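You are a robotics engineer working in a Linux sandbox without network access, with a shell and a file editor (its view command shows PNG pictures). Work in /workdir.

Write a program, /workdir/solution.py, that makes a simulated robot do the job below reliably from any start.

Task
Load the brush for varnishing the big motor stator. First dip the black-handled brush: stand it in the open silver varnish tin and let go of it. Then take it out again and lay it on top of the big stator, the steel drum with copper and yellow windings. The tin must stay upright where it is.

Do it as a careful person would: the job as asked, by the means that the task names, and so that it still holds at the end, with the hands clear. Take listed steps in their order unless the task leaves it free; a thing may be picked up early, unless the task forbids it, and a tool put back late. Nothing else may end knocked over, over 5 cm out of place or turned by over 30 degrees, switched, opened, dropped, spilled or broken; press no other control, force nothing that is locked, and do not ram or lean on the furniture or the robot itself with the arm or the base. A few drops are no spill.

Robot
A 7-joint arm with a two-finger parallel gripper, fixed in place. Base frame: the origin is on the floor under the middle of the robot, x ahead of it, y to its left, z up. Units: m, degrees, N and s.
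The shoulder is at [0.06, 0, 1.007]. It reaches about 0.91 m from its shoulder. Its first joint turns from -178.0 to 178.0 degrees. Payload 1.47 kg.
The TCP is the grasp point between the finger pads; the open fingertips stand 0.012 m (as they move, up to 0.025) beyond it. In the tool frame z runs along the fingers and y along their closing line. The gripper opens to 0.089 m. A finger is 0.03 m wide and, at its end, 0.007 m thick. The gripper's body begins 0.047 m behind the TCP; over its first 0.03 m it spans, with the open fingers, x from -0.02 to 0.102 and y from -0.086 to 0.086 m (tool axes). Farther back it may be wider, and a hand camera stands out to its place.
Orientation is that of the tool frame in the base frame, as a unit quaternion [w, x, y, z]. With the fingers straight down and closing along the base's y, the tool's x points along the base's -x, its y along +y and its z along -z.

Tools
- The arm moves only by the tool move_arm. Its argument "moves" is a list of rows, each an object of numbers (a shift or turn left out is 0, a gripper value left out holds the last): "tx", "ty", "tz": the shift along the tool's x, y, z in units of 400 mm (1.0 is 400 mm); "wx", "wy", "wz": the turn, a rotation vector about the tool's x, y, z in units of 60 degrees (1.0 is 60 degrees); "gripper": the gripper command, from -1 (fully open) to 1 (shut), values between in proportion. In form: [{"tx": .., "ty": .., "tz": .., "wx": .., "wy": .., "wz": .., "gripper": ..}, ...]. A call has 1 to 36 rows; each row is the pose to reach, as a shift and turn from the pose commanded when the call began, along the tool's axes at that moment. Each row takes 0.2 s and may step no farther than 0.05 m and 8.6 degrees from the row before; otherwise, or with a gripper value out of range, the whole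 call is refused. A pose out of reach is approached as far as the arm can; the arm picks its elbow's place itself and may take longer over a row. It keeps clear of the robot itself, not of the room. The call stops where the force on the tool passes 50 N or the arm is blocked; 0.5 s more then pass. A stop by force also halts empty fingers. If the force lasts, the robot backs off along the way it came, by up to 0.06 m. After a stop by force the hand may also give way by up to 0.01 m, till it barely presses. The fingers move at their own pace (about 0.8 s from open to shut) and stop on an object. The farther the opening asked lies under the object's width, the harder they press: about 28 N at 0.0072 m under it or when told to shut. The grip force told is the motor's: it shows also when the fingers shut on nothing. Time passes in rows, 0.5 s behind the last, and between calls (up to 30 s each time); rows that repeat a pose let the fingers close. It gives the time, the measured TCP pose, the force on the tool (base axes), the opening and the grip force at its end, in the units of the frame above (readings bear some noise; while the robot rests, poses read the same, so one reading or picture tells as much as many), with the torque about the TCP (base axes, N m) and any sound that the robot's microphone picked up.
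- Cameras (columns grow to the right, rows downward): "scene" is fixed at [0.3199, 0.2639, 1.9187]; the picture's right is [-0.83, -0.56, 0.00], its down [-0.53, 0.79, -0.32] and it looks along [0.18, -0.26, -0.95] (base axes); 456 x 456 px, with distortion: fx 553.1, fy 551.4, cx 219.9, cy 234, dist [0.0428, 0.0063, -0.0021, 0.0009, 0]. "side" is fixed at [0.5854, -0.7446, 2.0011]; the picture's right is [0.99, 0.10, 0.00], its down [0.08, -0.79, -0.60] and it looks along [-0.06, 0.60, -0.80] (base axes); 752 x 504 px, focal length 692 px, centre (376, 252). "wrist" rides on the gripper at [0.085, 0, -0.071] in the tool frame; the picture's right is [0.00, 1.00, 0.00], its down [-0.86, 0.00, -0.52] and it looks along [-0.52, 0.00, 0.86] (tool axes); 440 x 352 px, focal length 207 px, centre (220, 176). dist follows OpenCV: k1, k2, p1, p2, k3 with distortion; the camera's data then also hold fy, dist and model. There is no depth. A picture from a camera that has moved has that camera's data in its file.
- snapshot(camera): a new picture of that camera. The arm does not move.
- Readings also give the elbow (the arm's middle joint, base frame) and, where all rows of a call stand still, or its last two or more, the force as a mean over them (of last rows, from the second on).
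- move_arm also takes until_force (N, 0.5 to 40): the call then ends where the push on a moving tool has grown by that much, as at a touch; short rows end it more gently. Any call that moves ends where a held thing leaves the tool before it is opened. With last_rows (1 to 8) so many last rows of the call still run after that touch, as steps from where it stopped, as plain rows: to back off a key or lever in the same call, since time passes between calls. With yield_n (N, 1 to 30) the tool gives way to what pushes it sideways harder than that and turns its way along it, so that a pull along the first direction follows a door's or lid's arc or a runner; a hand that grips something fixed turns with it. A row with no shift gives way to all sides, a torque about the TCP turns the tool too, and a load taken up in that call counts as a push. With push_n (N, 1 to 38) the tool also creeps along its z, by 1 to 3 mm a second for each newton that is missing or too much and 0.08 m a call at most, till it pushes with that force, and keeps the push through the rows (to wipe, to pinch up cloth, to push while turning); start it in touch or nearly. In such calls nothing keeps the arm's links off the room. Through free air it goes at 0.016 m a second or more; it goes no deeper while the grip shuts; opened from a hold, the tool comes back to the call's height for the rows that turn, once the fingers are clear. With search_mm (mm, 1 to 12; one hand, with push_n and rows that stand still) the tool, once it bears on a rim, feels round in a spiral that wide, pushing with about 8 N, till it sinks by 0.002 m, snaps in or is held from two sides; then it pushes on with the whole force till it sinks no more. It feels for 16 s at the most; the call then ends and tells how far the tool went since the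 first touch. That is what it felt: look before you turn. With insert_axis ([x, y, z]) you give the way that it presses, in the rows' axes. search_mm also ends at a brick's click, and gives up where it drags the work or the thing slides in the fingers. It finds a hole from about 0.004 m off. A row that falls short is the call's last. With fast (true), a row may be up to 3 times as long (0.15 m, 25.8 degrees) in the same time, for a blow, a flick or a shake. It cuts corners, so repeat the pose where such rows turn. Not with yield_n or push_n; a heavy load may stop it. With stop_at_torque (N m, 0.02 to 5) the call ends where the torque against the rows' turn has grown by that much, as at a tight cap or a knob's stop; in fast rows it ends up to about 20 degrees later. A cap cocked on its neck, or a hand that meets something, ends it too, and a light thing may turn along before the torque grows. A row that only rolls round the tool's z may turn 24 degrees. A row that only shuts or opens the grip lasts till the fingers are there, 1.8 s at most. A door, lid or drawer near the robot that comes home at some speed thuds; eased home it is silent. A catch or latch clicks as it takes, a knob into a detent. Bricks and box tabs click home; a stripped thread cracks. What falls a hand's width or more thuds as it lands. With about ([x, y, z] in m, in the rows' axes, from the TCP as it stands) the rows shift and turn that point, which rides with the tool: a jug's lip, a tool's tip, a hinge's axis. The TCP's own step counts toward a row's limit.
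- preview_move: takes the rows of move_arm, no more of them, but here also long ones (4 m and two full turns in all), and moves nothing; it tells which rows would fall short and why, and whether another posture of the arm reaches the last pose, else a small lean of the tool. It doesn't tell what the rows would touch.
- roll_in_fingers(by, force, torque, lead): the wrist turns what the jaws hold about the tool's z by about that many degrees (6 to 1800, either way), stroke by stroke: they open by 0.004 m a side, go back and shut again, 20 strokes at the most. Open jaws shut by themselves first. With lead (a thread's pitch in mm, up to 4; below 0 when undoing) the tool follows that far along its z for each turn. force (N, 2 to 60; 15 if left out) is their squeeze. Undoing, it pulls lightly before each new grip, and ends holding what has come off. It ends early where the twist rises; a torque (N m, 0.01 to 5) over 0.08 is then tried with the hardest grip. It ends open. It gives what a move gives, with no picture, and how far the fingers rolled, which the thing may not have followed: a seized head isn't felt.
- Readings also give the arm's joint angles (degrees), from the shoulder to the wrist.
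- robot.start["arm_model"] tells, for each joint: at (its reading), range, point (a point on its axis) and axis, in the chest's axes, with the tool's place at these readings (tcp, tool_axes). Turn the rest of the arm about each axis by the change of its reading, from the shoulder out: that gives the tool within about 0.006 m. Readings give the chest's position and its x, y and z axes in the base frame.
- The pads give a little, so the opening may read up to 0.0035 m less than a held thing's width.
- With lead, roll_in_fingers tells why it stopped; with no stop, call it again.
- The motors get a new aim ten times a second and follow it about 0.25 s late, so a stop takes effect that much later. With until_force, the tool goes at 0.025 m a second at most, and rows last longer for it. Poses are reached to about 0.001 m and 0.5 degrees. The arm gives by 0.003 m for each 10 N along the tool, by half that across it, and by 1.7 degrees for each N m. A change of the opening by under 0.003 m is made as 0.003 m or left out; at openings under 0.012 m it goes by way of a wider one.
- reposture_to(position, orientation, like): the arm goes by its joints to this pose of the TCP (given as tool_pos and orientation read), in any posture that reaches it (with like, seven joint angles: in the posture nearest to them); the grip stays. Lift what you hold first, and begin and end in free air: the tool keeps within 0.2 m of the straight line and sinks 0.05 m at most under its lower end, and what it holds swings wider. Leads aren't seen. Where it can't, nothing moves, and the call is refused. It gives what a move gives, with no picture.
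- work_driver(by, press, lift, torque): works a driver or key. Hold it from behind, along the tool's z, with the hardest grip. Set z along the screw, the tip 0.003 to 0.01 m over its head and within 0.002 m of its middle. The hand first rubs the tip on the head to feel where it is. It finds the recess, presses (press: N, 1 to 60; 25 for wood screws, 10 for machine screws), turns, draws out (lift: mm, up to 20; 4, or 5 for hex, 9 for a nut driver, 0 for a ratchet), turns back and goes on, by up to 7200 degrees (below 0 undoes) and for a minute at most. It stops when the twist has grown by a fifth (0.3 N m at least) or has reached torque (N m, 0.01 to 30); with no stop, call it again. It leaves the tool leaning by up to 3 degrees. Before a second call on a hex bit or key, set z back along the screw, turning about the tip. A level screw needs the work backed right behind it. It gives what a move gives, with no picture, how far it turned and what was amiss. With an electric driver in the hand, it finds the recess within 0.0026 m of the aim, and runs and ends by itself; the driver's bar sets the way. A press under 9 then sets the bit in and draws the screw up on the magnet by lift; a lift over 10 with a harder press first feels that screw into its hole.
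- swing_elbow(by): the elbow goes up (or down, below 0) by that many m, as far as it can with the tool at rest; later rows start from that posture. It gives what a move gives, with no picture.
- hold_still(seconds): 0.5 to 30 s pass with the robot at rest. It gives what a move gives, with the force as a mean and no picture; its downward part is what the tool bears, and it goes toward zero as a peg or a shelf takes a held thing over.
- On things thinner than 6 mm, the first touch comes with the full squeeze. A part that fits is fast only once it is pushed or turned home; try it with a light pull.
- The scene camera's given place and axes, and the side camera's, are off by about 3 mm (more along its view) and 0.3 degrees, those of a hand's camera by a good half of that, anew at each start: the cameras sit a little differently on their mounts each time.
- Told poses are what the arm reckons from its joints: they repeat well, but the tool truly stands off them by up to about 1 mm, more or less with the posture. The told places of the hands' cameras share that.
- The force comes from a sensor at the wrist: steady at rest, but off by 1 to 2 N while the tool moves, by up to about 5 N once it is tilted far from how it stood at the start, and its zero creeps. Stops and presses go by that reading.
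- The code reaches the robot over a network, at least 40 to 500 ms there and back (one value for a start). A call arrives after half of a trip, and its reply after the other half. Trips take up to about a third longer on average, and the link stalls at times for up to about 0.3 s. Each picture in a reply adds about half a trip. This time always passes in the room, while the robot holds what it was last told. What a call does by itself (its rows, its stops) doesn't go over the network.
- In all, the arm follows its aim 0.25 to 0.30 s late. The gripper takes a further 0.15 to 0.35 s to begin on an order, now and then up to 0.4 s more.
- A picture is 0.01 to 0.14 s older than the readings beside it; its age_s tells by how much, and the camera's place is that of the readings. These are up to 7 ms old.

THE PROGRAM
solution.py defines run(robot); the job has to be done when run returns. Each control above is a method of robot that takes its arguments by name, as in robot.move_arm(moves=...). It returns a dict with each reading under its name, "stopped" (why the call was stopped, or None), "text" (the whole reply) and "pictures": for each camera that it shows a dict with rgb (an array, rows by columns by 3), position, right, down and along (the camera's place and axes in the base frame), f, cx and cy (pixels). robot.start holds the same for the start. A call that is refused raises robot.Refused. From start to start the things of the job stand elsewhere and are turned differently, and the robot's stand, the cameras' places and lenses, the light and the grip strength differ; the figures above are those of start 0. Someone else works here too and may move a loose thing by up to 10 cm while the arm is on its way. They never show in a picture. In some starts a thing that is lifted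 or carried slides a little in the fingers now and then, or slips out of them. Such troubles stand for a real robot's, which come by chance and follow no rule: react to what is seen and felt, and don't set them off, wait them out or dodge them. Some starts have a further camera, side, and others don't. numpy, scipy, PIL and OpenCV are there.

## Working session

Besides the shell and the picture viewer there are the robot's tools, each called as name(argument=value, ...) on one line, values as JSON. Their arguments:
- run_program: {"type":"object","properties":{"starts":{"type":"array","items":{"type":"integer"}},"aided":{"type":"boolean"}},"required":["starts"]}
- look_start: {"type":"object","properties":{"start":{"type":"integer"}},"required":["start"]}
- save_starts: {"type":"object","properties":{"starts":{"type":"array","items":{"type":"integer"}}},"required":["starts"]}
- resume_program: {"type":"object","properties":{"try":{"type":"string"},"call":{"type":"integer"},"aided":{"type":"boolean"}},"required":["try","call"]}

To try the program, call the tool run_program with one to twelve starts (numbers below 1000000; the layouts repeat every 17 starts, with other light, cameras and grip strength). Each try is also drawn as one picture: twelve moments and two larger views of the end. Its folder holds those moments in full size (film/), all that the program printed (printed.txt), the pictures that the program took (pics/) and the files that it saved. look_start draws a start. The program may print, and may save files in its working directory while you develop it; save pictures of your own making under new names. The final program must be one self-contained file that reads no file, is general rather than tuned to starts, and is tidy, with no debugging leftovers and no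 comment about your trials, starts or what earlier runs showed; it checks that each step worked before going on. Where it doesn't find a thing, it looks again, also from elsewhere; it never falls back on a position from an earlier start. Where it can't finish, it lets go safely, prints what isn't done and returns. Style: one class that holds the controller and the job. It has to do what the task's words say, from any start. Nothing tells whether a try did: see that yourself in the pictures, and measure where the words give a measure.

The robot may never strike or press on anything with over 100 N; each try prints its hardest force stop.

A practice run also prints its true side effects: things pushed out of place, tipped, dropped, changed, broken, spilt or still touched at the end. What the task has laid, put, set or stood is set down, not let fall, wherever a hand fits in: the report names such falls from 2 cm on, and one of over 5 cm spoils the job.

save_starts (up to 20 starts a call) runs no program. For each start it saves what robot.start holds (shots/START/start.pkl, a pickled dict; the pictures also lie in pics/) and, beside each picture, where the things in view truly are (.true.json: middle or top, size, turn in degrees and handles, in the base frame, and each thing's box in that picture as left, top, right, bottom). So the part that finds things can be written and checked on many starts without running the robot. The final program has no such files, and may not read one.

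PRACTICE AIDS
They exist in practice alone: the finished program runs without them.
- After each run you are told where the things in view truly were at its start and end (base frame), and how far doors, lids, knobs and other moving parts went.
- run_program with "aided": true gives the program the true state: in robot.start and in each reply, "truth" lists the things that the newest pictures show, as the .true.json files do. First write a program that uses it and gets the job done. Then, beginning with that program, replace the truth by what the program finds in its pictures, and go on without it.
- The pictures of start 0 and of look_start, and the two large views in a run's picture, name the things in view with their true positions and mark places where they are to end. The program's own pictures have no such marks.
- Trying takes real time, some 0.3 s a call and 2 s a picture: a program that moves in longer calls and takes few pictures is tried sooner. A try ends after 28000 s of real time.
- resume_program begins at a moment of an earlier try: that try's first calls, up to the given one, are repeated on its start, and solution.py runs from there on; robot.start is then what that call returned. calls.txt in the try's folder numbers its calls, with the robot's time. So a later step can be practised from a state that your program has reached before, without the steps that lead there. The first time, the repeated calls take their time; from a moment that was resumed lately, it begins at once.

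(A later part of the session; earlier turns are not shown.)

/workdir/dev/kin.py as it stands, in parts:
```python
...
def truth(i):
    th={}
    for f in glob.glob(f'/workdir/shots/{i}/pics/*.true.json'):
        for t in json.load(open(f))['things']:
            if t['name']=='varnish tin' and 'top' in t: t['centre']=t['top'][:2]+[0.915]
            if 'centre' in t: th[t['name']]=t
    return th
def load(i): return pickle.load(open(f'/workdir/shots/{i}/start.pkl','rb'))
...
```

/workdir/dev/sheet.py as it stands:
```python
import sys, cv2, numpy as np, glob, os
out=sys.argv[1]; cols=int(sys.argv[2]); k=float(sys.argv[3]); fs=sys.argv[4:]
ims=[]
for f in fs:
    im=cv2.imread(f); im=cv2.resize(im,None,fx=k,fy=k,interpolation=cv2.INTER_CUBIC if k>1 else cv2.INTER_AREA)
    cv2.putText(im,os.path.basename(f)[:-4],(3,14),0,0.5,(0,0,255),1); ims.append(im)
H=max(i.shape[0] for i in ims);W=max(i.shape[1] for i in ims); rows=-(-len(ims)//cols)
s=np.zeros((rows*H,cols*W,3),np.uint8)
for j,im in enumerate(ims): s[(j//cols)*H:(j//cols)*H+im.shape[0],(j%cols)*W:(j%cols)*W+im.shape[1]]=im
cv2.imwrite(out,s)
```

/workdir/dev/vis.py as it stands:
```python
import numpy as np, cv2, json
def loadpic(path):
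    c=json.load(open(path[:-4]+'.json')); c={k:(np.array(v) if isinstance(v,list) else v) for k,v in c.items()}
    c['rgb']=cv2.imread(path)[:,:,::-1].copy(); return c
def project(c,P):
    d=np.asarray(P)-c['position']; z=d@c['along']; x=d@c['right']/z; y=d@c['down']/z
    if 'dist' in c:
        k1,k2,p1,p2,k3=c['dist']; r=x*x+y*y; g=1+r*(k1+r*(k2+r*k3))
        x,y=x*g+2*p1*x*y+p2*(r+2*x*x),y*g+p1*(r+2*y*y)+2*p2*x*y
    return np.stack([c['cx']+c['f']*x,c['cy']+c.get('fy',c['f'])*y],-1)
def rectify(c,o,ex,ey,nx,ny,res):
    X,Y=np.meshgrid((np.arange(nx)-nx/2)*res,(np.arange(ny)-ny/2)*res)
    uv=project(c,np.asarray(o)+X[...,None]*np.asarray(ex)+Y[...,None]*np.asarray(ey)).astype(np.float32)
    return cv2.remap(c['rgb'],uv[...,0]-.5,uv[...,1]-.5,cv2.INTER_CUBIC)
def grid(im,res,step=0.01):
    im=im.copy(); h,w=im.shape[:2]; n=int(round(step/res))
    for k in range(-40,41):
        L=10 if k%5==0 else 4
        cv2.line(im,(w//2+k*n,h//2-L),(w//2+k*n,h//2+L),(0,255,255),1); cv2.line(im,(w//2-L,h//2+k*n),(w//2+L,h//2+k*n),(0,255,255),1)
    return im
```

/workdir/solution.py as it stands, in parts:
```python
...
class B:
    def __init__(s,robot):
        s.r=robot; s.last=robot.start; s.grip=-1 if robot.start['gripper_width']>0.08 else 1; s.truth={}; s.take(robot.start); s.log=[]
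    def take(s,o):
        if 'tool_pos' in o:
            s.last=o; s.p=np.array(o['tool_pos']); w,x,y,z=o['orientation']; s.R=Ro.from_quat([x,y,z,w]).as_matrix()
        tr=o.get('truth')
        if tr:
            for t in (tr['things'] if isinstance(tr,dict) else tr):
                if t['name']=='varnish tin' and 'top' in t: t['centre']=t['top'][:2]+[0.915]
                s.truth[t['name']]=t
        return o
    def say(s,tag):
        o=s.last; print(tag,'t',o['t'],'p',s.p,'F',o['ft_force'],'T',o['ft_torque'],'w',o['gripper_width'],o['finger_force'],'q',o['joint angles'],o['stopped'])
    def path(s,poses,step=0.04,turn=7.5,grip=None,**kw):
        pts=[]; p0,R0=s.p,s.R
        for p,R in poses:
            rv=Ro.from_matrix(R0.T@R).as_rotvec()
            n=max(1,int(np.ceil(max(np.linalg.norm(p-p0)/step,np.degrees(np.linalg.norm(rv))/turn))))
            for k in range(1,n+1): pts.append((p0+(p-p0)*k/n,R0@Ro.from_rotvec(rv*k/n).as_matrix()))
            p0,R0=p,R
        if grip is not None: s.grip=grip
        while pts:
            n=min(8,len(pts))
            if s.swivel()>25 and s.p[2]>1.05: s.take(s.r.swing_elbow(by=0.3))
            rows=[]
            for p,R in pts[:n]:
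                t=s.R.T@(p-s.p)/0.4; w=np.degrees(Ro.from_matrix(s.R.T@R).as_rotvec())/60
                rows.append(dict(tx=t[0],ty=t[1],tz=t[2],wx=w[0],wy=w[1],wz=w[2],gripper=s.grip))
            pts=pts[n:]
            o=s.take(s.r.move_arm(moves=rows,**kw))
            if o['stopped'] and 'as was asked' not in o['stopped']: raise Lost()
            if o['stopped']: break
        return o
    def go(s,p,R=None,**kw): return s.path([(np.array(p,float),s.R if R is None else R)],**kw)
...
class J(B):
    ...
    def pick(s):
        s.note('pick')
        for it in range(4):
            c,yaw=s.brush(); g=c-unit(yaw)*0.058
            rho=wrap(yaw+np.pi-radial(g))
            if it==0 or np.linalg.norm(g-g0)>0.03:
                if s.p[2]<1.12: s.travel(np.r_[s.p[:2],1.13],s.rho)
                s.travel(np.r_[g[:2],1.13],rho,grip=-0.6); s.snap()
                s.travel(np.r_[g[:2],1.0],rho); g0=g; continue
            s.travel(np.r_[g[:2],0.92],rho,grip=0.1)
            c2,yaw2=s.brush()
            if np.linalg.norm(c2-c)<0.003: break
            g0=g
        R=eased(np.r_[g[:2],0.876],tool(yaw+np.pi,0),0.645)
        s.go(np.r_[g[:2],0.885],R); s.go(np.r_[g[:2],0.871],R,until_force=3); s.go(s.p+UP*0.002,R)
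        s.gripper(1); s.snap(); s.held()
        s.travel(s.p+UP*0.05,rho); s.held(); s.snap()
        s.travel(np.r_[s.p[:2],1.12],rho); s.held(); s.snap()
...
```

```bash
cd /workdir/dev; cat > see.py <<'E'
import cv2
import numpy as np
from scipy.spatial.transform import Rotation

UP = np.array([0.0, 0.0, 1.0])
BENCH = 0.85
TIN_HEIGHT, TIN_FLOOR, TIN_RIM, TIN_BODY = 0.130, 0.004, 0.0355, 0.0435
STATOR_HEIGHT, STATOR_DRUM = 0.184, 0.095
END, GRIP, SEAM, HEEL, TIP = -0.0755, -0.058, 0.046, 0.0755, 0.1165
HALF_THICK = 0.006
PROFILE = np.array([(END, 0.001), (-0.0715, 0.005), (-0.0675, 0.0075), (-0.06, 0.0094), (-0.048, 0.0099),
                    (-0.03, 0.0088), (-0.01, 0.007), (0.01, 0.0058), (0.021, 0.0056), (0.0275, 0.0078),
                    (0.035, 0.011), (SEAM, 0.0125), (TIP, 0.0135)])

def unit(v):
    return v / np.linalg.norm(v, axis=-1, keepdims=True)

def heading(angle):
    return np.stack([np.cos(angle), np.sin(angle), np.zeros_like(angle)], -1)

def prepare(picture):
    """Adds the channels that the detectors read: log brightness, yellowness, redness."""
    rgb = cv2.GaussianBlur(picture["rgb"].astype(np.float32), (0, 0), 0.6)
    r, g, b = cv2.split(rgb)
    level = rgb.mean(2) + 12
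    return dict(picture, channels=cv2.merge([np.log(level), (np.minimum(r, g) - b) / level, (r - g) / level]))

def sample(view, points):
    rays = (points - view["position"]).astype(np.float32)
    x, y, z = np.moveaxis(rays @ np.array([view["right"], view["down"], view["along"]], np.float32).T, -1, 0)
    x, y = x / np.maximum(z, 1e-3), y / np.maximum(z, 1e-3)
    if view.get("dist") is not None:
        k1, k2, p1, p2, k3 = map(float, view["dist"][:5])
        r = np.minimum(x * x + y * y, 1.0)
        gain = 1 + r * (k1 + r * (k2 + r * k3))
        x, y = x * gain + 2 * p1 * x * y + p2 * (r + 2 * x * x), y * gain + p1 * (r + 2 * y * y) + 2 * p2 * x * y
    u = (view["cx"] - 0.5 + view["f"] * x).astype(np.float32).reshape(-1, points.shape[-2])
    v = (view["cy"] - 0.5 + view.get("fy", view["f"]) * y).astype(np.float32).reshape(u.shape)
    parts = [cv2.remap(view["channels"], u[i:i + 30000], v[i:i + 30000], cv2.INTER_LINEAR,
                       borderMode=cv2.BORDER_CONSTANT, borderValue=(np.nan,) * 3) for i in range(0, len(u), 30000)]
    return np.concatenate(parts).reshape(points.shape)

def grid(centre, radius, step):
    ticks = np.arange(-radius, radius + step / 2, step)
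    x, y = np.meshgrid(ticks, ticks)
    return centre + np.stack([x, y, 0 * x], -1)

def ramp(x, low, high):
    return np.clip((np.nan_to_num(x, nan=low) - low) / (high - low), 0, 1)

def rings(view, centres, radii, count=24):
    """Channels on level circles: [channel, centre, radius, angle]."""
    offsets = np.array(radii)[:, None, None] * heading(np.linspace(0, 2 * np.pi, count, endpoint=False))
    return np.moveaxis(sample(view, centres[:, None, None] + offsets), -1, 0)

def stator_score(view, centres):
    light, yellow, red = rings(view, centres, [0.025, 0.058, 0.064, 0.070, 0.084])
    winding = ramp(yellow[:, 1:4], 0.35, 0.8) * ramp(light[:, 1:4] - light[:, 4:], 0.3, 1.2)
    bore = ramp(light[:, 1:4].max(1) - light[:, 0], 0.3, 1.2)
    return (0.5 * winding.max(1) + 0.5 * winding.mean(1)).mean(1) * (0.5 + 0.5 * bore.mean(1))

def tin_score(view, centres):
    light, yellow, red = rings(view, centres, [0.012, 0.026, TIN_RIM, 0.043], 32)
    mouth = ramp(light[:, 2] - np.maximum(light[:, 0], light[:, 1]), 0.2, 1.2)
    rim = ramp(yellow[:, 2] - np.maximum(yellow[:, 3], 0.1), 0.0, 0.6)
    return (mouth * (0.25 + 0.75 * rim)).mean(1)

def climb(score, start, steps, rounds):
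    """Pattern search for the best parameters near start."""
    best, steps = np.array(start, float), np.array(steps, float)
    moves = np.stack(np.meshgrid(*[np.arange(-2, 3)] * len(best)), -1).reshape(-1, len(best))
    for _ in range(rounds):
        tried = best + moves * steps
        values = score(tried)
        best, steps = tried[values.argmax()], steps * 0.55
    return best, values.max()

def find_round(score, view, centre, radius, step):
    centres = grid(centre, radius, step).reshape(-1, 3)
    values = score(view, centres)
    xy, value = climb(lambda p: score(view, np.c_[p, np.full(len(p), centre[2])]), centres[values.argmax(), :2], [step / 2] * 2, 4)
    return np.r_[xy, centre[2]], value, centres, values

def brush_score(view, middle, axis, across, gap, upto=TIP, step=0.006, terms=False):
    """How well the picture shows the brush at each of the poses (arrays of n by 3), from 0 to 1."""
    middle, axis, across = (np.asarray(a)[:, None] for a in np.broadcast_arrays(middle, axis, across))
    sight = unit(view["position"] - middle)
    side, normal = unit(np.cross(axis, sight)), np.cross(axis, across)
    wide, thick = (across * side).sum(-1), (normal * side).sum(-1)

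    def flanks(stations):
        half = np.hypot(np.interp(stations, *PROFILE.T) * wide, HALF_THICK * 0.9 * thick)
        spine = middle + stations[:, None] * axis
        inner, outer = np.maximum(half - gap, 0.3 * half)[..., None] * side, (half + gap)[..., None] * side
        return (sample(view, np.concatenate([spine + inner, spine - inner], 1)),
                sample(view, np.concatenate([spine + outer, spine - outer], 1)))

    def darker(inside, outside):
        return np.nan_to_num(np.tanh((outside[..., 0] - inside[..., 0]) / 0.6).clip(-0.3, 1)).mean(1)

    inside, outside = flanks(np.arange(END + 0.005, min(upto, SEAM - 0.002), step))
    grey = 1 - ramp(np.abs(inside[..., 1:] - [0.02, 0.02]).sum(-1), 0.2, 0.5).mean(1)
    handle = darker(inside, outside) * grey
    cap = np.array([[-0.7], [0.0], [0.7]])
    outward = np.sin(cap) * side - np.cos(cap) * axis
    centre = middle + (END + 0.0075) * axis
    end = darker(sample(view, centre + (0.007 - gap) * outward), sample(view, centre + (0.007 + gap) * outward))
    if upto <= SEAM:
        return 0.75 * handle + 0.25 * end
    face = middle + 0.9 * HALF_THICK * normal * np.sign((normal * sight).sum(-1, keepdims=True))
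    line = face + SEAM * axis + np.array([[-0.006], [0.0], [0.006]]) * across
    slant = gap / np.maximum(np.linalg.norm(np.cross(axis, sight), axis=-1, keepdims=True), 0.3)
    seam = np.nan_to_num(np.tanh((sample(view, line + slant * axis) - sample(view, line - slant * axis))[..., 1] / 0.3)).clip(0, 1).mean(1)
    if upto <= HEEL:
        return 0.55 * handle + 0.2 * end + 0.25 * seam
    inside, outside = flanks(np.arange(SEAM + 0.005, TIP - 0.005, 2 * step))
    head = (ramp(inside[..., 1], 0.08, 0.25) * np.tanh(np.nan_to_num(np.abs(inside - outside) @ [1, 3, 3]) / 0.8)).mean(1)
    if terms: return handle,end,seam,head
    return 0.5 * handle + 0.1 * end + 0.15 * seam + 0.25 * head

def pixel(view, point):
    return np.linalg.norm(view["position"] - point) / view["f"]

def lying(p, height):
    return np.c_[p[:, :2], np.full(len(p), height)], heading(p[:, 2]), heading(p[:, 2] + np.pi / 2)

def find_lying(view, centre, radius):
    """The brush lying level at the height of centre: a list of (score, middle, axis), the best first."""
    step, height = 0.003, centre[2]
    spots = grid(centre, radius, step)
    light = sample(view, spots)[..., 0]
    known = np.isfinite(light)
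    light = np.where(known, light, 0).astype(np.float32)
    ridge = cv2.morphologyEx(light, cv2.MORPH_BLACKHAT, np.ones((9, 9), np.uint8))
    keep = known & (ridge > 0.25) & (np.indices(light.shape).sum(0) % 2 == 0)
    spots = spots[keep][np.argsort(-ridge[keep])[:4000]]
    if not len(spots):
        return []
    tried, values = [], []
    for angle in np.radians(np.arange(0, 360, 6)):
        tried.append(np.c_[spots[:, :2], np.full(len(spots), angle)])
        values.append(brush_score(view, *lying(tried[-1], height), gap=0.004, step=0.014))
    tried, values = np.concatenate(tried), np.concatenate(values)
    found = []
    for _ in range(6):
        start = tried[values.argmax()]
        values[(np.linalg.norm(tried[:, :2] - start[:2], axis=1) < 0.03) & (np.cos(tried[:, 2] - start[2]) > 0.9)] = -1
        gap = max(0.0012, 1.3 * pixel(view, np.r_[start[:2], height]))
        p, _ = climb(lambda p: brush_score(view, *lying(p, height), gap=0.003), start, [0.003, 0.003, 0.04], 3)
        p, _ = climb(lambda p: brush_score(view, *lying(p, height), gap=gap, step=0.003), p, [0.001, 0.001, 0.012], 4)
        found.append((brush_score(view, *lying(p[None], height), gap=max(0.003, gap))[0], np.r_[p[:2], height], heading(p[2])))
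    return sorted(found, key=lambda f: -f[0])
E
cat > t_scene.py <<'E'
from see import *; from kin import load,truth
import time,sys
TIN={}
for i in range(57):
    t=truth(i)
    if 'varnish tin' in t: TIN[i%17]=np.array(t['varnish tin']['centre'])
cam=sys.argv[1]
for i in range(int(sys.argv[2]),int(sys.argv[3])):
    v=prepare(load(i)['pictures'][cam]); t=truth(i); t0=time.time()
    st,sv,C,V=find_round(stator_score,v,np.array([0.45,0,BENCH+STATOR_HEIGHT]),0.75,0.01)
    e=(st-t['large motor stator']['centre'])[:2]; f=V[np.linalg.norm((C-t['large motor stator']['centre'])[:,:2],axis=1)>0.05].max()
    s=f"{i:2d} st {sv:.2f}/{f:.2f} {np.round(e*1000)}"
    t1=time.time()
    tin,tv,C,V=find_round(tin_score,v,np.array([0.4,0,BENCH+TIN_HEIGHT]),0.6,0.004)
    if i%17 in TIN:
        e=(tin-TIN[i%17])[:2]; f=V[(np.linalg.norm((C-TIN[i%17])[:,:2],axis=1)>0.03)&(np.linalg.norm((C-st)[:,:2],axis=1)>0.13)].max()
        s+=f" tin {tv:.2f}/{f:.2f} {np.round(e*1000)}"
    else: s+=f" tin {tv:.2f} at {tin.round(3)}"
    t2=time.time()
    F=find_lying(v,np.array([st[0],st[1],0.856]),0.5); b=t['varnish brush']
    e=(F[0][1]-b['centre'])[:2]; ey=(np.degrees(np.arctan2(F[0][2][1],F[0][2][0]))-b['yaw']+180)%360-180
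    f=max([x[0] for x in F if np.linalg.norm(x[1]-b['centre'])>0.05]+[0])
    print(s+f" br {F[0][0]:.2f}/{f:.2f} {np.round(e*1000)} {ey:.0f}", f"{t1-t0:.1f} {t2-t1:.1f} {time.time()-t2:.1f}" if i<3 else '',flush=True)
E
python3 t_scene.py scene 0 29 > o1.txt & python3 t_scene.py scene 29 57 > o2.txt; wait; cat o1.txt o2.txt | sed 's/  */ /g'
```

```text
 0 st 0.93/0.09 [-2. -6.] tin 0.72/0.07 [ 2. -5.] br 0.75/0.43 [-1. -5.] 0 0.4 1.5 1.3
 1 st 0.92/0.09 [-3. 1.] tin 0.63/0.08 [-1. 4.] br 0.76/0.44 [-4. 4.] -0 0.3 0.9 1.2
 2 st 0.90/0.09 [-1. -6.] tin 0.55/0.09 [ 2. -3.] br 0.75/0.46 [-1. -1.] 0 0.3 0.9 1.2
 3 st 0.90/0.10 [ 1. -4.] tin 0.64/0.10 [ 4. -1.] br 0.73/0.48 [ 4. -1.] -0 
 4 st 0.91/0.09 [ 4. -7.] tin 0.50/0.12 [ 1. -7.] br 0.75/0.47 [ 3. -5.] 0 
 5 st 0.92/0.09 [-2. 1.] tin 0.58/0.09 [6. 0.] br 0.62/0.47 [3. 3.] 0 
 6 st 0.90/0.09 [-2. -4.] tin 0.64/0.09 [ 2. -1.] br 0.63/0.46 [-2. 0.] 0 
 7 st 0.89/0.08 [ 2. -2.] tin 0.60/0.11 [9. 0.] br 0.68/0.41 [5. 2.] 0 
 8 st 0.90/0.09 [ 0. -6.] tin 0.55/0.12 [ 2. -2.] br 0.81/0.48 [ 1. -1.] -0 
 9 st 0.90/0.09 [-1. -2.] tin 0.63/0.12 [ 3. -2.] br 0.69/0.43 [ 4. -5.] -0 
10 st 0.92/0.09 [ -1. -10.] tin 0.55/0.10 [-0. -7.] br 0.65/0.49 [-2. -7.] 0 
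11 st 0.90/0.09 [-2. -6.] tin 0.61/0.09 [-0. -4.] br 0.68/0.47 [-3. -3.] 0 
12 st 0.88/0.11 [1. 6.] tin 0.46/0.12 [6. 7.] br 0.73/0.44 [6. 4.] 1 
13 st 0.89/0.09 [-4. 1.] tin 0.60/0.11 [2. 2.] br 0.64/0.46 [0. 8.] -0 
14 st 0.91/0.11 [ 1. -11.] tin 0.62/0.09 [ 2. -9.] br 0.72/0.46 [-0. -7.] -1 
15 st 0.91/0.09 [-1. -2.] tin 0.68/0.08 [ 1. -2.] br 0.75/0.45 [ 1. -4.] -0 
16 st 0.90/0.09 [-1. 1.] tin 0.72/0.13 [2. 1.] br 0.77/0.43 [-0. 2.] 0 
17 st 0.90/0.11 [ -4. -11.] tin 0.63/0.08 [ 1. -9.] br 0.77/0.47 [-5. -7.] -0 
18 st 0.90/0.09 [ 0. -1.] tin 0.71/0.15 [ 4. -2.] br 0.77/0.44 [ 4. -0.] -0 
19 st 0.93/0.10 [ 2. -4.] tin 0.59/0.08 [ 1. -3.] br 0.73/0.46 [ 3. -2.] 1 
20 st 0.91/0.11 [-4. 1.] tin 0.72/0.07 [-4. 4.] br 0.80/0.54 [-5. 4.] -0 
21 st 0.92/0.09 [-4. 2.] tin 0.61/0.07 [-1. 5.] br 0.73/0.52 [-2. 6.] -0 
22 st 0.93/0.09 [-10. -3.] tin 0.61/0.07 [-6. -2.] br 0.76/0.51 [-10. -5.] -0 
23 st 0.92/0.10 [-5. -3.] tin 0.59/0.09 [-4. 4.] br 0.69/0.46 [-5. 3.] 0 
24 st 0.89/0.09 [-4. 0.] tin 0.71/0.10 [-2. 1.] br 0.72/0.43 [-5. 1.] 1 
25 st 0.93/0.09 [0. 0.] tin 0.71/0.13 [4. 1.] br 0.76/0.43 [1. 2.] -0 
26 st 0.90/0.09 [-1. 2.] tin 0.63/0.16 [2. 3.] br 0.72/0.51 [2. 2.] -1 
27 st 0.91/0.09 [5. 3.] tin 0.68/0.14 [7. 5.] br 0.70/0.42 [6. 5.] -0 
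28 st 0.90/0.09 [ 3. -1.] tin 0.45/0.12 [ 7. -2.] br 0.69/0.49 [8. 5.] 2 
29 st 0.90/0.11 [-9. 8.] tin 0.23/0.10 [-4. 4.] br 0.72/0.50 [-5. 6.] -0 
30 st 0.90/0.09 [-5. -3.] tin 0.65/0.09 [-3. -0.] br 0.62/0.43 [-7. 1.] -0 
31 st 0.88/0.10 [-6. -0.] tin 0.56/0.12 [-4. 2.] br 0.63/0.44 [-2. 3.] -0 
32 st 0.91/0.08 [-1. 1.] tin 0.65/0.12 [ 2. -2.] br 0.76/0.44 [ 4. -2.] 0 
33 st 0.93/0.09 [ 1. -9.] tin 0.57/0.11 [ 3. -7.] br 0.74/0.48 [ 1. -7.] -0 
34 st 0.92/0.10 [-3. -7.] tin 0.32/0.11 [-4. -1.] br 0.75/0.51 [-3. -2.] 0 
35 st 0.90/0.11 [-6. -3.] tin 0.75/0.10 [-3. -2.] br 0.79/0.47 [-7. -4.] -1 
36 st 0.89/0.09 [-1. -2.] tin 0.54/0.10 [-2. 1.] br 0.76/0.46 [-3. -0.] 1 
37 st 0.90/0.10 [-3. -1.] tin 0.71/0.09 [-0. 2.] br 0.74/0.44 [-3. 0.] -0 
38 st 0.90/0.09 [6. 3.] tin 0.57/0.07 [5. 2.] br 0.72/0.46 [7. 6.] -0 
39 st 0.85/0.09 [-1. -5.] tin 0.53/0.10 [ 2. -4.] br 0.71/0.50 [ 2. -7.] 0 
40 st 0.91/0.10 [-3. -0.] tin 0.61/0.10 [0. 0.] br 0.64/0.50 [-4. 2.] -0 
41 st 0.92/0.09 [-4. -9.] tin 0.59/0.08 [ 2. -7.] br 0.74/0.49 [-6. -8.] -0 
42 st 0.91/0.09 [2. 6.] tin 0.70/0.08 [5. 4.] br 0.77/0.41 [2. 9.] 0 
43 st 0.94/0.10 [-4. -2.] tin 0.63/0.07 [-3. 2.] br 0.69/0.47 [-2. -2.] -1 
44 st 0.90/0.09 [-3. -3.] tin 0.61/0.15 [-1. -1.] br 0.68/0.46 [-6. 1.] 0 
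45 st 0.88/0.08 [-4. -1.] tin 0.34/0.10 [-0. -1.] br 0.67/0.44 [-1. 5.] -0 
46 st 0.89/0.10 [-0. 2.] tin 0.66/0.06 [ 2. -1.] br 0.68/0.45 [2. 3.] -0 
47 st 0.91/0.10 [-2. -6.] tin 0.70/0.08 [ 3. -3.] br 0.61/0.46 [-3. -3.] -1 
48 st 0.91/0.10 [ 2. -5.] tin 0.62/0.08 [ 6. -2.] br 0.65/0.54 [ 4. -1.] -0 
49 st 0.91/0.09 [3. 2.] tin 0.60/0.11 [4. 4.] br 0.78/0.54 [4. 1.] -0 
50 st 0.92/0.11 [-5. -3.] tin 0.62/0.08 [-1. -3.] br 0.71/0.46 [-5. 0.] -1 
51 st 0.61/0.09 [ 4. -7.] tin 0.59/0.08 [ 5. -7.] br 0.76/0.47 [ 2. -7.] -0 
52 st 0.93/0.09 [ 3. -6.] tin 0.51/0.08 [ 2. -5.] br 0.73/0.40 [ 6. -5.] -0 
53 st 0.84/0.09 [ 1. -10.] tin 0.59/0.08 [ 6. -5.] br 0.76/0.55 [-2. -5.] 0 
54 st 0.91/0.10 [ 1. -3.] tin 0.51/0.14 [ 4. -2.] br 0.71/0.46 [ 4. -3.] -0 
55 st 0.88/0.09 [5. 0.] tin 0.49/0.08 [ 3. -1.] br 0.69/0.45 [4. 3.] 0 
56 st 0.89/0.10 [-2. -1.] tin 0.54/0.12 [2. 2.] br 0.78/0.51 [-6. 4.] -1 
```

```bash
cd /workdir/dev; cat > t_terms.py <<'E'
from see import *; from kin import load,truth; from vis import loadpic
import glob,pickle
np.set_printoptions(precision=2,suppress=True,linewidth=200)
data=[]
def do(v,t,kind,tag,c,r):
    F=find_lying(v,np.r_[c[:2],0.856],r); b=t['varnish brush']
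    for f in F:
        ey=(np.degrees(np.arctan2(f[2][1],f[2][0]))-b['yaw']+180)%360-180
        ok=np.linalg.norm(f[1]-b['centre'])<0.015 and abs(ey)<6
        gap=max(0.003,1.3*pixel(v,f[1]))
        T=np.ravel(brush_score(v,f[1][None],f[2][None],np.cross(UP,f[2])[None],gap,terms=True))
        e=f[1]-b['centre']
        data.append((kind,tag,ok,np.linalg.norm(e)<0.05,T,e@f[2],e@np.cross(UP,f[2]),ey,f[0]))
for i in range(0,57,2):
    t=truth(i); do(prepare(load(i)['pictures']['scene']),t,'scene',i,np.array(t['large motor stator']['centre']),0.5)
for d in sorted(glob.glob('../runs/008_*')+glob.glob('../runs/006_*')):
    i=int(d.split('start')[1]); t=truth(i)
    for f in sorted(glob.glob(d+'/pics/*wrist.png'))[2:]:
        p=loadpic(f); z=p['position'][2]
        if z<0.96: break
        do(prepare(p),t,'wrist%d'%(0 if z<1.03 else 1 if z<1.13 else 2),f[8:],np.array(t['varnish brush']['centre']),0.25)
pickle.dump(data,open('terms.pkl','wb'))
for kind in ('scene','wrist2','wrist1','wrist0'):
    T=np.array([d[4] for d in data if d[0]==kind and d[2]]); Fa=np.array([d[4] for d in data if d[0]==kind and not d[3]]); E=np.array([d[5:8] for d in data if d[0]==kind and d[2]])*[1000,1000,1]
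    print(kind,len(T),'of',len({d[1] for d in data if d[0]==kind}),'true min',T.min(0),'med',np.median(T,0),'false med',np.median(Fa,0),'max',Fa.max(0),'err mean',E.mean(0),'sd',E.std(0),'max',abs(E).max(0))
    for nm,g in (('sum',lambda T:T@[.5,.1,.15,.25]),('prod',lambda T:(0.85*T[:,0]+0.15*T[:,1])*(0.2+0.3*T[:,2]+0.5*T[:,3])),('prod2',lambda T:(0.85*T[:,0]+0.15*T[:,1])*np.sqrt((0.05+T[:,2])*(0.05+T[:,3])))):
        print('    ',nm,np.sort(g(T))[:5],np.sort(g(Fa))[-5:])
E
python3 t_terms.py
```

```text
scene 29 of 29 true min [0.62 0.19 0.5  0.59] med [0.73 0.68 0.68 0.77] false med [0.17 0.59 0.54 0.85] max [0.75 0.97 0.98 0.99] err mean [-0.64 -0.52 -0.01] sd [4.28 4.14 0.52] max [10.5   8.9   1.48]
     sum [0.62 0.63 0.64 0.65 0.66] [0.51 0.51 0.51 0.54 0.54]
     prod [0.43 0.44 0.45 0.46 0.47] [0.26 0.26 0.27 0.28 0.28]
     prod2 [0.39 0.41 0.43 0.43 0.46] [0.24 0.24 0.25 0.27 0.27]
wrist2 23 of 26 true min [0.45 0.22 0.   0.52] med [0.68 0.63 0.67 0.75] false med [0.36 0.56 0.32 0.52] max [0.74 0.99 0.95 0.99] err mean [ 1.47 -0.3  -0.04] sd [5.96 1.35 0.44] max [13.94  4.01  1.18]
     sum [0.43 0.43 0.48 0.52 0.55] [0.57 0.57 0.59 0.65 0.68]
     prod [0.23 0.23 0.28 0.32 0.35] [0.33 0.35 0.37 0.46 0.48]
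     prod2 [0.11 0.11 0.12 0.17 0.19] [0.34 0.34 0.38 0.47 0.5 ]
wrist1 19 of 22 true min [ 0.58 -0.26  0.    0.65] med [0.68 0.54 0.75 0.83] false med [0.48 0.53 0.07 0.19] max [0.81 0.97 0.95 0.84] err mean [-0.9  -0.36 -0.05] sd [2.85 1.1  0.32] max [9.41 3.22 0.72]
     sum [0.57 0.62 0.66 0.67 0.68] [0.5  0.51 0.52 0.52 0.53]
     prod [0.37 0.43 0.48 0.5  0.5 ] [0.25 0.25 0.27 0.27 0.32]
     prod2 [0.13 0.43 0.48 0.48 0.5 ] [0.21 0.24 0.24 0.26 0.27]
wrist0 18 of 20 true min [ 0.54 -0.3   0.55  0.52] med [0.66 0.54 0.8  0.77] false med [0.58 0.81 0.06 0.15] max [0.85 1.   0.51 0.73] err mean [-0.64 -0.44 -0.12] sd [2.4  1.11 0.29] max [5.74 3.31 0.68]
     sum [0.54 0.6  0.62 0.64 0.64] [0.52 0.53 0.54 0.55 0.55]
     prod [0.33 0.41 0.43 0.45 0.46] [0.27 0.31 0.31 0.32 0.32]
     prod2 [0.33 0.39 0.43 0.46 0.46] [0.21 0.23 0.24 0.27 0.29]
```

```bash
cd /workdir/dev; cat > t_mask.py <<'E'
from vis import *; import glob, re
from kin import *
def tool_of(p):
    # tool frame from the wrist camera's
    a=np.radians(31.1); z=np.cos(a)*p['along']-np.sin(a)*p['down']; x=-np.sin(a)*p['along']-np.cos(a)*p['down']
    R=np.c_[x,p['right'],z]; return p['position']-R@[0.085,0,-0.071],R
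ims=[]
for f,w in (('003_start1/pics/007_wrist.png',0.0887),('003_start1/pics/009_wrist.png',0.0447),('003_start1/pics/016_wrist.png',0.02),(sorted(glob.glob('../runs/008_start9/pics/*wrist.png'))[3][8:],0.0707)):
    p=loadpic('../runs/'+f); o,R=tool_of(p); tip=0.0253-0.0133*(w/0.0887)**3
    im=cv2.resize((255*(p['rgb']/255)**0.6).astype(np.uint8),None,fx=1.7,fy=1.7,interpolation=cv2.INTER_CUBIC)
    for sg in (-1,1):
        for part in ([(x,sg*(w/2+y),tip+z) for x in (-0.016,0.016) for y,z in ((-0.0005,0.001),(0.008,0.001),(-0.0005,-0.04),(0.018,-0.03))],
                     [(x,sg*(w/2+y),tip+z) for x in (-0.018,0.018) for y,z in ((0.001,-0.03),(0.018,-0.028),(0.046,-0.052),(0.05,-0.065),(0.001,-0.06))]):
            uv=project(p,o+np.array(part)@R.T); cv2.polylines(im,[cv2.convexHull((uv*1.7).astype(np.int32))],True,(0,255,0),1)
    uv=project(p,o+np.array([(0.026,-0.06,-0.046),(0.026,0.06,-0.046)])@R.T); cv2.polylines(im,[(uv*1.7).astype(np.int32)],False,(255,0,0),1)
    ims.append(im[300:])
cv2.imwrite('c1.png',np.vstack([np.hstack(ims[:2]),np.hstack(ims[2:])])[:,:,::-1])
import pickle
data=pickle.load(open('terms.pkl','rb')); miss=sorted({d[1] for d in data if d[0]!='scene'}-{d[1] for d in data if d[2]}); print(miss)
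open('miss.txt','w').write(' '.join('../runs/'+m for m in miss))
E
python3 t_mask.py; python3 sheet.py c2.png 4 0.85 $(cat miss.txt)
```

```text
['006_start4/pics/019_wrist.png', '006_start4/pics/021_wrist.png', '006_start4/pics/024_wrist.png', '006_start4/pics/031_wrist.png', '006_start4/pics/034_wrist.png', '006_start4/pics/036_wrist.png', '006_start4/pics/038_wrist.png', '006_start4/pics/040_wrist.png', '006_start4/pics/044_wrist.png', '006_start4/pics/046_wrist.png', '006_start4/pics/049_wrist.png', '006_start4/pics/055_wrist.png', '006_start4/pics/059_wrist.png', '006_start4/pics/062_wrist.png']
```

View /workdir/dev/c1.png

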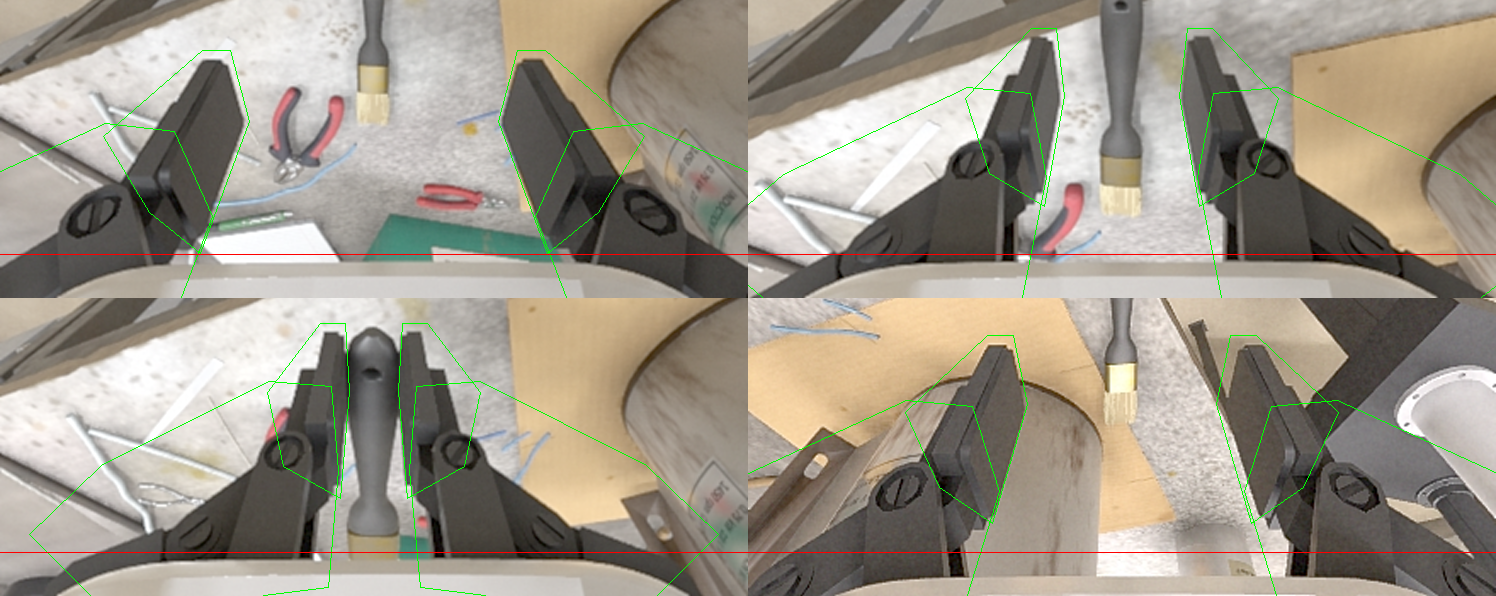

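View /workdir/dev/c2.png

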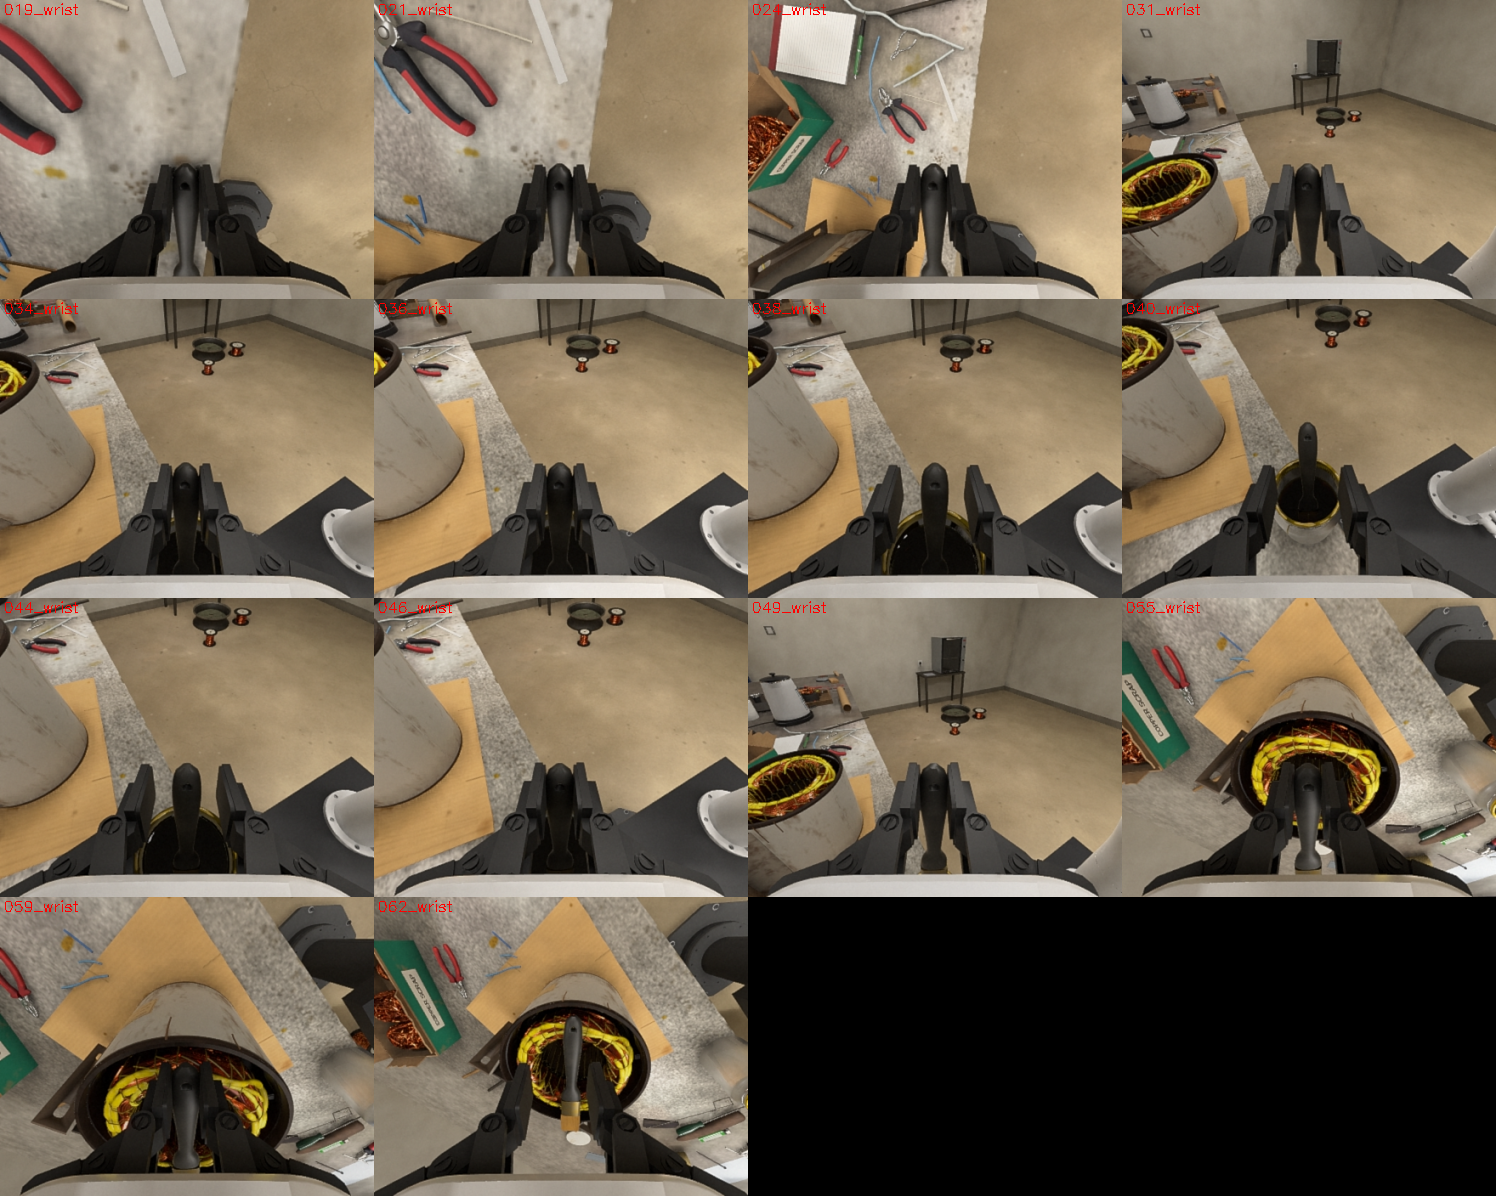

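```bash
cd /workdir/dev; cat > core.py <<'E'
"""Stand the varnish brush in the open tin, let go, then lay it on top of the big stator.

The brush is pinched at the end of its handle with the fingertips. With that grip it lies level
under a hand that points down, and stands in the tin under a hand that is tipped forward.
Things are found by laying their known shapes over the pictures; heights are settled by touch.
"""
import cv2
import numpy as np
from scipy.spatial.transform import Rotation

X, Y, UP = np.eye(3)

# The workplace (m). Heights of things count from the bench top.
BENCH = 0.85
TIN_HEIGHT, TIN_FLOOR, TIN_RIM, TIN_BODY = 0.130, 0.004, 0.0355, 0.0435
STATOR_HEIGHT, STATOR_DRUM = 0.184, 0.095

# The brush: stations along it, from the middle of its stiff part toward the bristles, and its half widths.
END, GRIP, SEAM, TIP = -0.0755, -0.058, 0.046, 0.1165
HALF_THICK = 0.006
PROFILE = np.array([(END, 0.001), (-0.0715, 0.005), (-0.0675, 0.0075), (-0.06, 0.0094), (-0.048, 0.0099),
                    (-0.03, 0.0088), (-0.01, 0.007), (0.01, 0.0058), (0.021, 0.0056), (0.0275, 0.0078),
                    (0.035, 0.011), (SEAM, 0.0125), (TIP, 0.0135)])

# The robot.
SHOULDER = np.array([0.06, 0.0, 1.007])
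WRIST_BACK, WRIST_ASIDE, WRIST_REACH = 0.247, 0.076, 0.635
FULL_OPENING, OPENING, FINGERTIP = 0.089, 0.042, 0.025
CRUISE = BENCH + STATOR_HEIGHT + 0.08
TIN_TWIST, STATOR_TWIST, TIN_LEAN = np.radians([-100, -130, 20])


class Trouble(Exception):
    """A step did not work out; the job looks again and goes on from what it finds."""


# ---------------------------------------------------------------- geometry

def norm(v):
    return np.linalg.norm(v, axis=-1)


def unit(v):
    return v / norm(v)[..., None]


def wrap(angle):
    return (angle + np.pi) % (2 * np.pi) - np.pi


def heading(angle):
    return np.stack([np.cos(angle), np.sin(angle), np.zeros_like(angle)], -1)


def azimuth(v):
    return np.arctan2(v[1], v[0])


def bearing(point):
    return azimuth(point - SHOULDER)


def apart(a, b):
    return norm((a - b)[..., :2])


def at_height(point, z):
    return np.array([point[0], point[1], z])


def turn(vector):
    return Rotation.from_rotvec(vector).as_matrix()


def turn_of(matrix):
    return Rotation.from_matrix(matrix).as_rotvec()


def attitude(angle, tilt=0.0):
    """Tool axes with the camera side toward the azimuth angle and the fingers tipped that way from straight down."""
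    x = np.cos(tilt) * heading(angle) + np.sin(tilt) * UP
    z = np.sin(tilt) * heading(angle) - np.cos(tilt) * UP
    return np.c_[x, np.cross(z, x), z]


def swing_and_twist(axes):
    """Splits tool axes into a tipping (rotation vector) and the azimuth of the upright hand before it."""
    about = np.cross(-UP, axes[:, 2])
    swing = about / max(norm(about), 1e-9) * np.arctan2(norm(about), -axes[2, 2])
    return swing, azimuth(turn(-swing) @ axes[:, 0])


def stretch(point, axes):
    """The least distance from the shoulder to the wrist for this tool pose."""
    arm = point - WRIST_BACK * axes[:, 2] - SHOULDER
    along = arm @ axes[:, 2]
    return np.hypot(along, norm(arm - along * axes[:, 2]) - WRIST_ASIDE)


def within_reach(point, axes):
    """The axes, tipped outward as far as it takes for the arm to reach the point."""
    about = np.cross(heading(bearing(point)), UP)
    for angle in np.radians(np.arange(60)):
        tipped = turn(about * angle) @ axes
        if stretch(point, tipped) <= WRIST_REACH:
            break
    return tipped


def finger_shapes(opening):
    """Corner points of the pads and the knuckles of both fingers, in the tool frame."""
    tip = 0.0253 - 0.0133 * (opening / FULL_OPENING) ** 3
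    pad = ((0, 0.0005), (0.007, 0.0005), (0, -0.04), (0.014, -0.03))
    knuckle = ((0.001, -0.035), (0.018, -0.034), (0.044, -0.058), (0.046, -0.068), (0.001, -0.06))
    return [np.array([(x, side * (opening / 2 + y), tip + z) for x in (-half, half) for y, z in outline])
            for side in (-1, 1) for half, outline in ((0.0155, pad), (0.017, knuckle))]


def hand_points(opening):
    """Points on the outside of the fingers, the body, the camera and the wrist, in the tool frame."""
    body = [(x, y, z) for x in (-0.035, 0, 0.035) for y in (-0.06, 0, 0.06) for z in (-0.05, -0.1, -0.15)]
    fittings = [(x, y, z) for x, zs in ((0.105, (-0.047, -0.095)), (-0.065, (-0.08, -0.13)))
                for y in (-0.022, 0.022) for z in zs]
    wrist = [0.05 * heading(a) + z * UP for a in np.arange(8) * np.pi / 4 for z in (-0.18, -0.22, -0.26)]
    return np.concatenate(finger_shapes(opening) + [body, fittings, wrist])


def gap_to_can(points, top, radius):
    """The least distance from the points to an upright cylinder with the given middle of its top."""
    out, over = apart(points, top) - radius, points[:, 2] - top[2]
    return np.where((out > 0) & (over > 0), np.hypot(out, over), np.maximum(out, over)).min()


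# ---------------------------------------------------------------- pictures

def pixels(view, points):
    rays = (points - view["position"]).astype(np.float32)
    x, y, z = np.moveaxis(rays @ np.array([view["right"], view["down"], view["along"]], np.float32).T, -1, 0)
    x, y = x / np.maximum(z, 1e-3), y / np.maximum(z, 1e-3)
    if view.get("dist") is not None:
        k1, k2, p1, p2, k3 = map(float, view["dist"][:5])
        r = np.minimum(x * x + y * y, 1.0)
        gain = 1 + r * (k1 + r * (k2 + r * k3))
        x, y = x * gain + 2 * p1 * x * y + p2 * (r + 2 * x * x), y * gain + p1 * (r + 2 * y * y) + 2 * p2 * x * y
    return np.stack([view["cx"] - 0.5 + view["f"] * x, view["cy"] - 0.5 + view.get("fy", view["f"]) * y], -1)


def prepare(picture, hidden=()):
    """Adds three channels: log brightness, yellowness and redness. They are NaN behind the hidden shapes."""
    rgb = cv2.GaussianBlur(picture["rgb"].astype(np.float32), (0, 0), 0.6)
    r, g, b = cv2.split(rgb)
    level = rgb.mean(2) + 12
    channels = cv2.merge([np.log(level), (np.minimum(r, g) - b) / level, (r - g) / level])
    mask = np.zeros(level.shape, np.uint8)
    for shape in hidden:
        cv2.fillConvexPoly(mask, cv2.convexHull(pixels(picture, shape).round().astype(np.int32)), 1)
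    channels[mask > 0] = np.nan
    return dict(picture, channels=channels)


def sample(view, points):
    """The channels where the points appear; NaN where they are out of sight."""
    where = pixels(view, points).astype(np.float32).reshape(-1, points.shape[-2], 2)
    parts = [cv2.remap(view["channels"], where[i:i + 30000], None, cv2.INTER_LINEAR, borderValue=(np.nan,) * 3)
             for i in range(0, len(where), 30000)]
    return np.concatenate(parts).reshape(points.shape)


def pixel_size(view, point):
    return norm(view["position"] - point) / view["f"]


def ramp(x, low, high):
    return np.clip((np.nan_to_num(x, nan=low) - low) / (high - low), 0, 1)


def grid(centre, radius, step):
    ticks = np.arange(-radius, radius + step / 2, step)
    x, y = np.meshgrid(ticks, ticks)
    return centre + np.stack([x, y, 0 * x], -1)


def lattice(*ticks):
    return np.stack(np.meshgrid(*ticks), -1).reshape(-1, len(ticks))


def climb(score, start, steps, rounds, span=2):
    """Searches ever finer lattices round start; gives the best parameters and their score."""
    best, steps = np.array(start, float), np.array(steps, float)
    moves = lattice(*[np.arange(-span, span + 1)] * len(best))
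    for _ in range(rounds):
        tried = best + moves * steps
        values = score(tried)
        best, steps = tried[values.argmax()], steps * 0.6
    return best, values.max()


def rings(view, centres, radii):
    """The channels on level circles, indexed by channel, centre, radius and angle."""
    offsets = np.array(radii)[:, None, None] * heading(np.arange(32) * np.pi / 16)
    return np.moveaxis(sample(view, centres[:, None, None] + offsets), -1, 0)


def stator_score(view, centres):
    """A bright yellow ring between a dark bore and a dark drum."""
    light, yellow, _ = rings(view, centres, [0.025, 0.058, 0.064, 0.070, 0.084])
    winding = ramp(yellow[:, 1:4], 0.35, 0.8) * ramp(light[:, 1:4] - light[:, 4:], 0.3, 1.2)
    bore = ramp(light[:, 1:4].max(1) - light[:, 0], 0.3, 1.2)
    return (winding.max(1) + winding.mean(1)).mean(1) * (1 + bore.mean(1)) / 4


def tin_score(view, centres):
    """A thin, varnish-stained rim round a dark mouth."""
    light, yellow, _ = rings(view, centres, [0.012, 0.026, TIN_RIM, 0.043])
    mouth = ramp(light[:, 2] - np.maximum(light[:, 0], light[:, 1]), 0.2, 1.2)
    rim = ramp(yellow[:, 2] - np.maximum(yellow[:, 3], 0.1), 0.0, 0.6)
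    return (mouth * (0.25 + 0.75 * rim)).mean(1)


def find_round(score, view, centre, radius, step):
    """The best place for a round top at the height of centre, and its score."""
    centres = grid(centre, radius, step).reshape(1, -1, 3).swapaxes(0, 1)
    centres = centres[np.isfinite(sample(view, centres)[..., 0])]
    if not len(centres):
        return centre, 0.0
    start = centres[score(view, centres).argmax()]
    shift, value = climb(lambda p: score(view, start + p @ [X, Y]), [0, 0], [step / 2] * 2, 5)
    return start + shift @ [X, Y], value


def brush_cues(view, middle, axis, across, gap, step, upto=TIP):
    """Channel pairs (within, without) across the edges of the brush, for n poses given as n by 3 arrays.

    They are the flanks of the handle, its round end, its seam with the ferrule and the flanks of the head.
    """
    middle, axis, across = (a[:, None] for a in np.broadcast_arrays(middle, axis, across))
    sight = unit(view["position"] - middle)
    side, normal = unit(np.cross(axis, sight)), np.cross(axis, across)
    wide, thick = (across * side).sum(-1), (normal * side).sum(-1)
    slant = gap / np.maximum(norm(np.cross(axis, sight)), 0.3)[..., None]

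    def pair(within, without):
        return sample(view, within), sample(view, without)

    def flanks(stations):
        half = np.hypot(np.interp(stations, *PROFILE.T) * wide, 0.9 * HALF_THICK * thick)[..., None]
        spine = middle + stations[:, None] * axis
        return pair(*(np.stack([spine + off * side, spine - off * side], 1)
                      for off in (np.maximum(half - gap, 0.3 * half), half + gap)))

    cap = np.array([[-0.7], [0.0], [0.7]])
    outward = np.sin(cap) * side - np.cos(cap) * axis
    rim = middle + (END + 0.0075) * axis + 0.007 * outward
    step_out = gap * np.sin(cap) * side - slant * np.cos(cap) * axis
    face = middle + 0.9 * HALF_THICK * normal * np.sign((normal * sight).sum(-1, keepdims=True))
    seam = face + SEAM * axis + np.array([[-0.006], [0.0], [0.006]]) * across
    return (flanks(np.arange(END + 0.005, min(upto, SEAM - 0.002), step)), pair(rim - step_out, rim + step_out),
            pair(seam - slant * axis, seam + slant * axis), flanks(np.arange(SEAM + 0.005, TIP - 0.005, 2 * step)))


def darker(within, without):
    return np.tanh((without[..., 0] - within[..., 0]) / 0.6).clip(-0.3, 1)


def differs(within, without):
    return np.tanh(np.abs(without - within) @ np.array([1, 1.5, 1.5], np.float32) / 0.8)


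def grey(channels):
    return 1 - ramp(np.abs(channels[..., 1:] - 0.02).sum(-1), 0.2, 0.5)


def brass_begins(handle, ferrule):
    return np.tanh((ferrule[..., 1] - handle[..., 1]) / 0.3).clip(0, 1) * grey(handle)


def pale_head(within, without):
    return ramp(within[..., 1], 0.08, 0.25) * differs(within, without)


def lying_score(view, places, height, gap, step, contrast):
    """From 0 to 1, how well the picture shows the brush lying flat at places (x, y, azimuth of the bristles)."""
    middle, angle = np.c_[places[:, :2], np.full(len(places), height)], places[:, 2]
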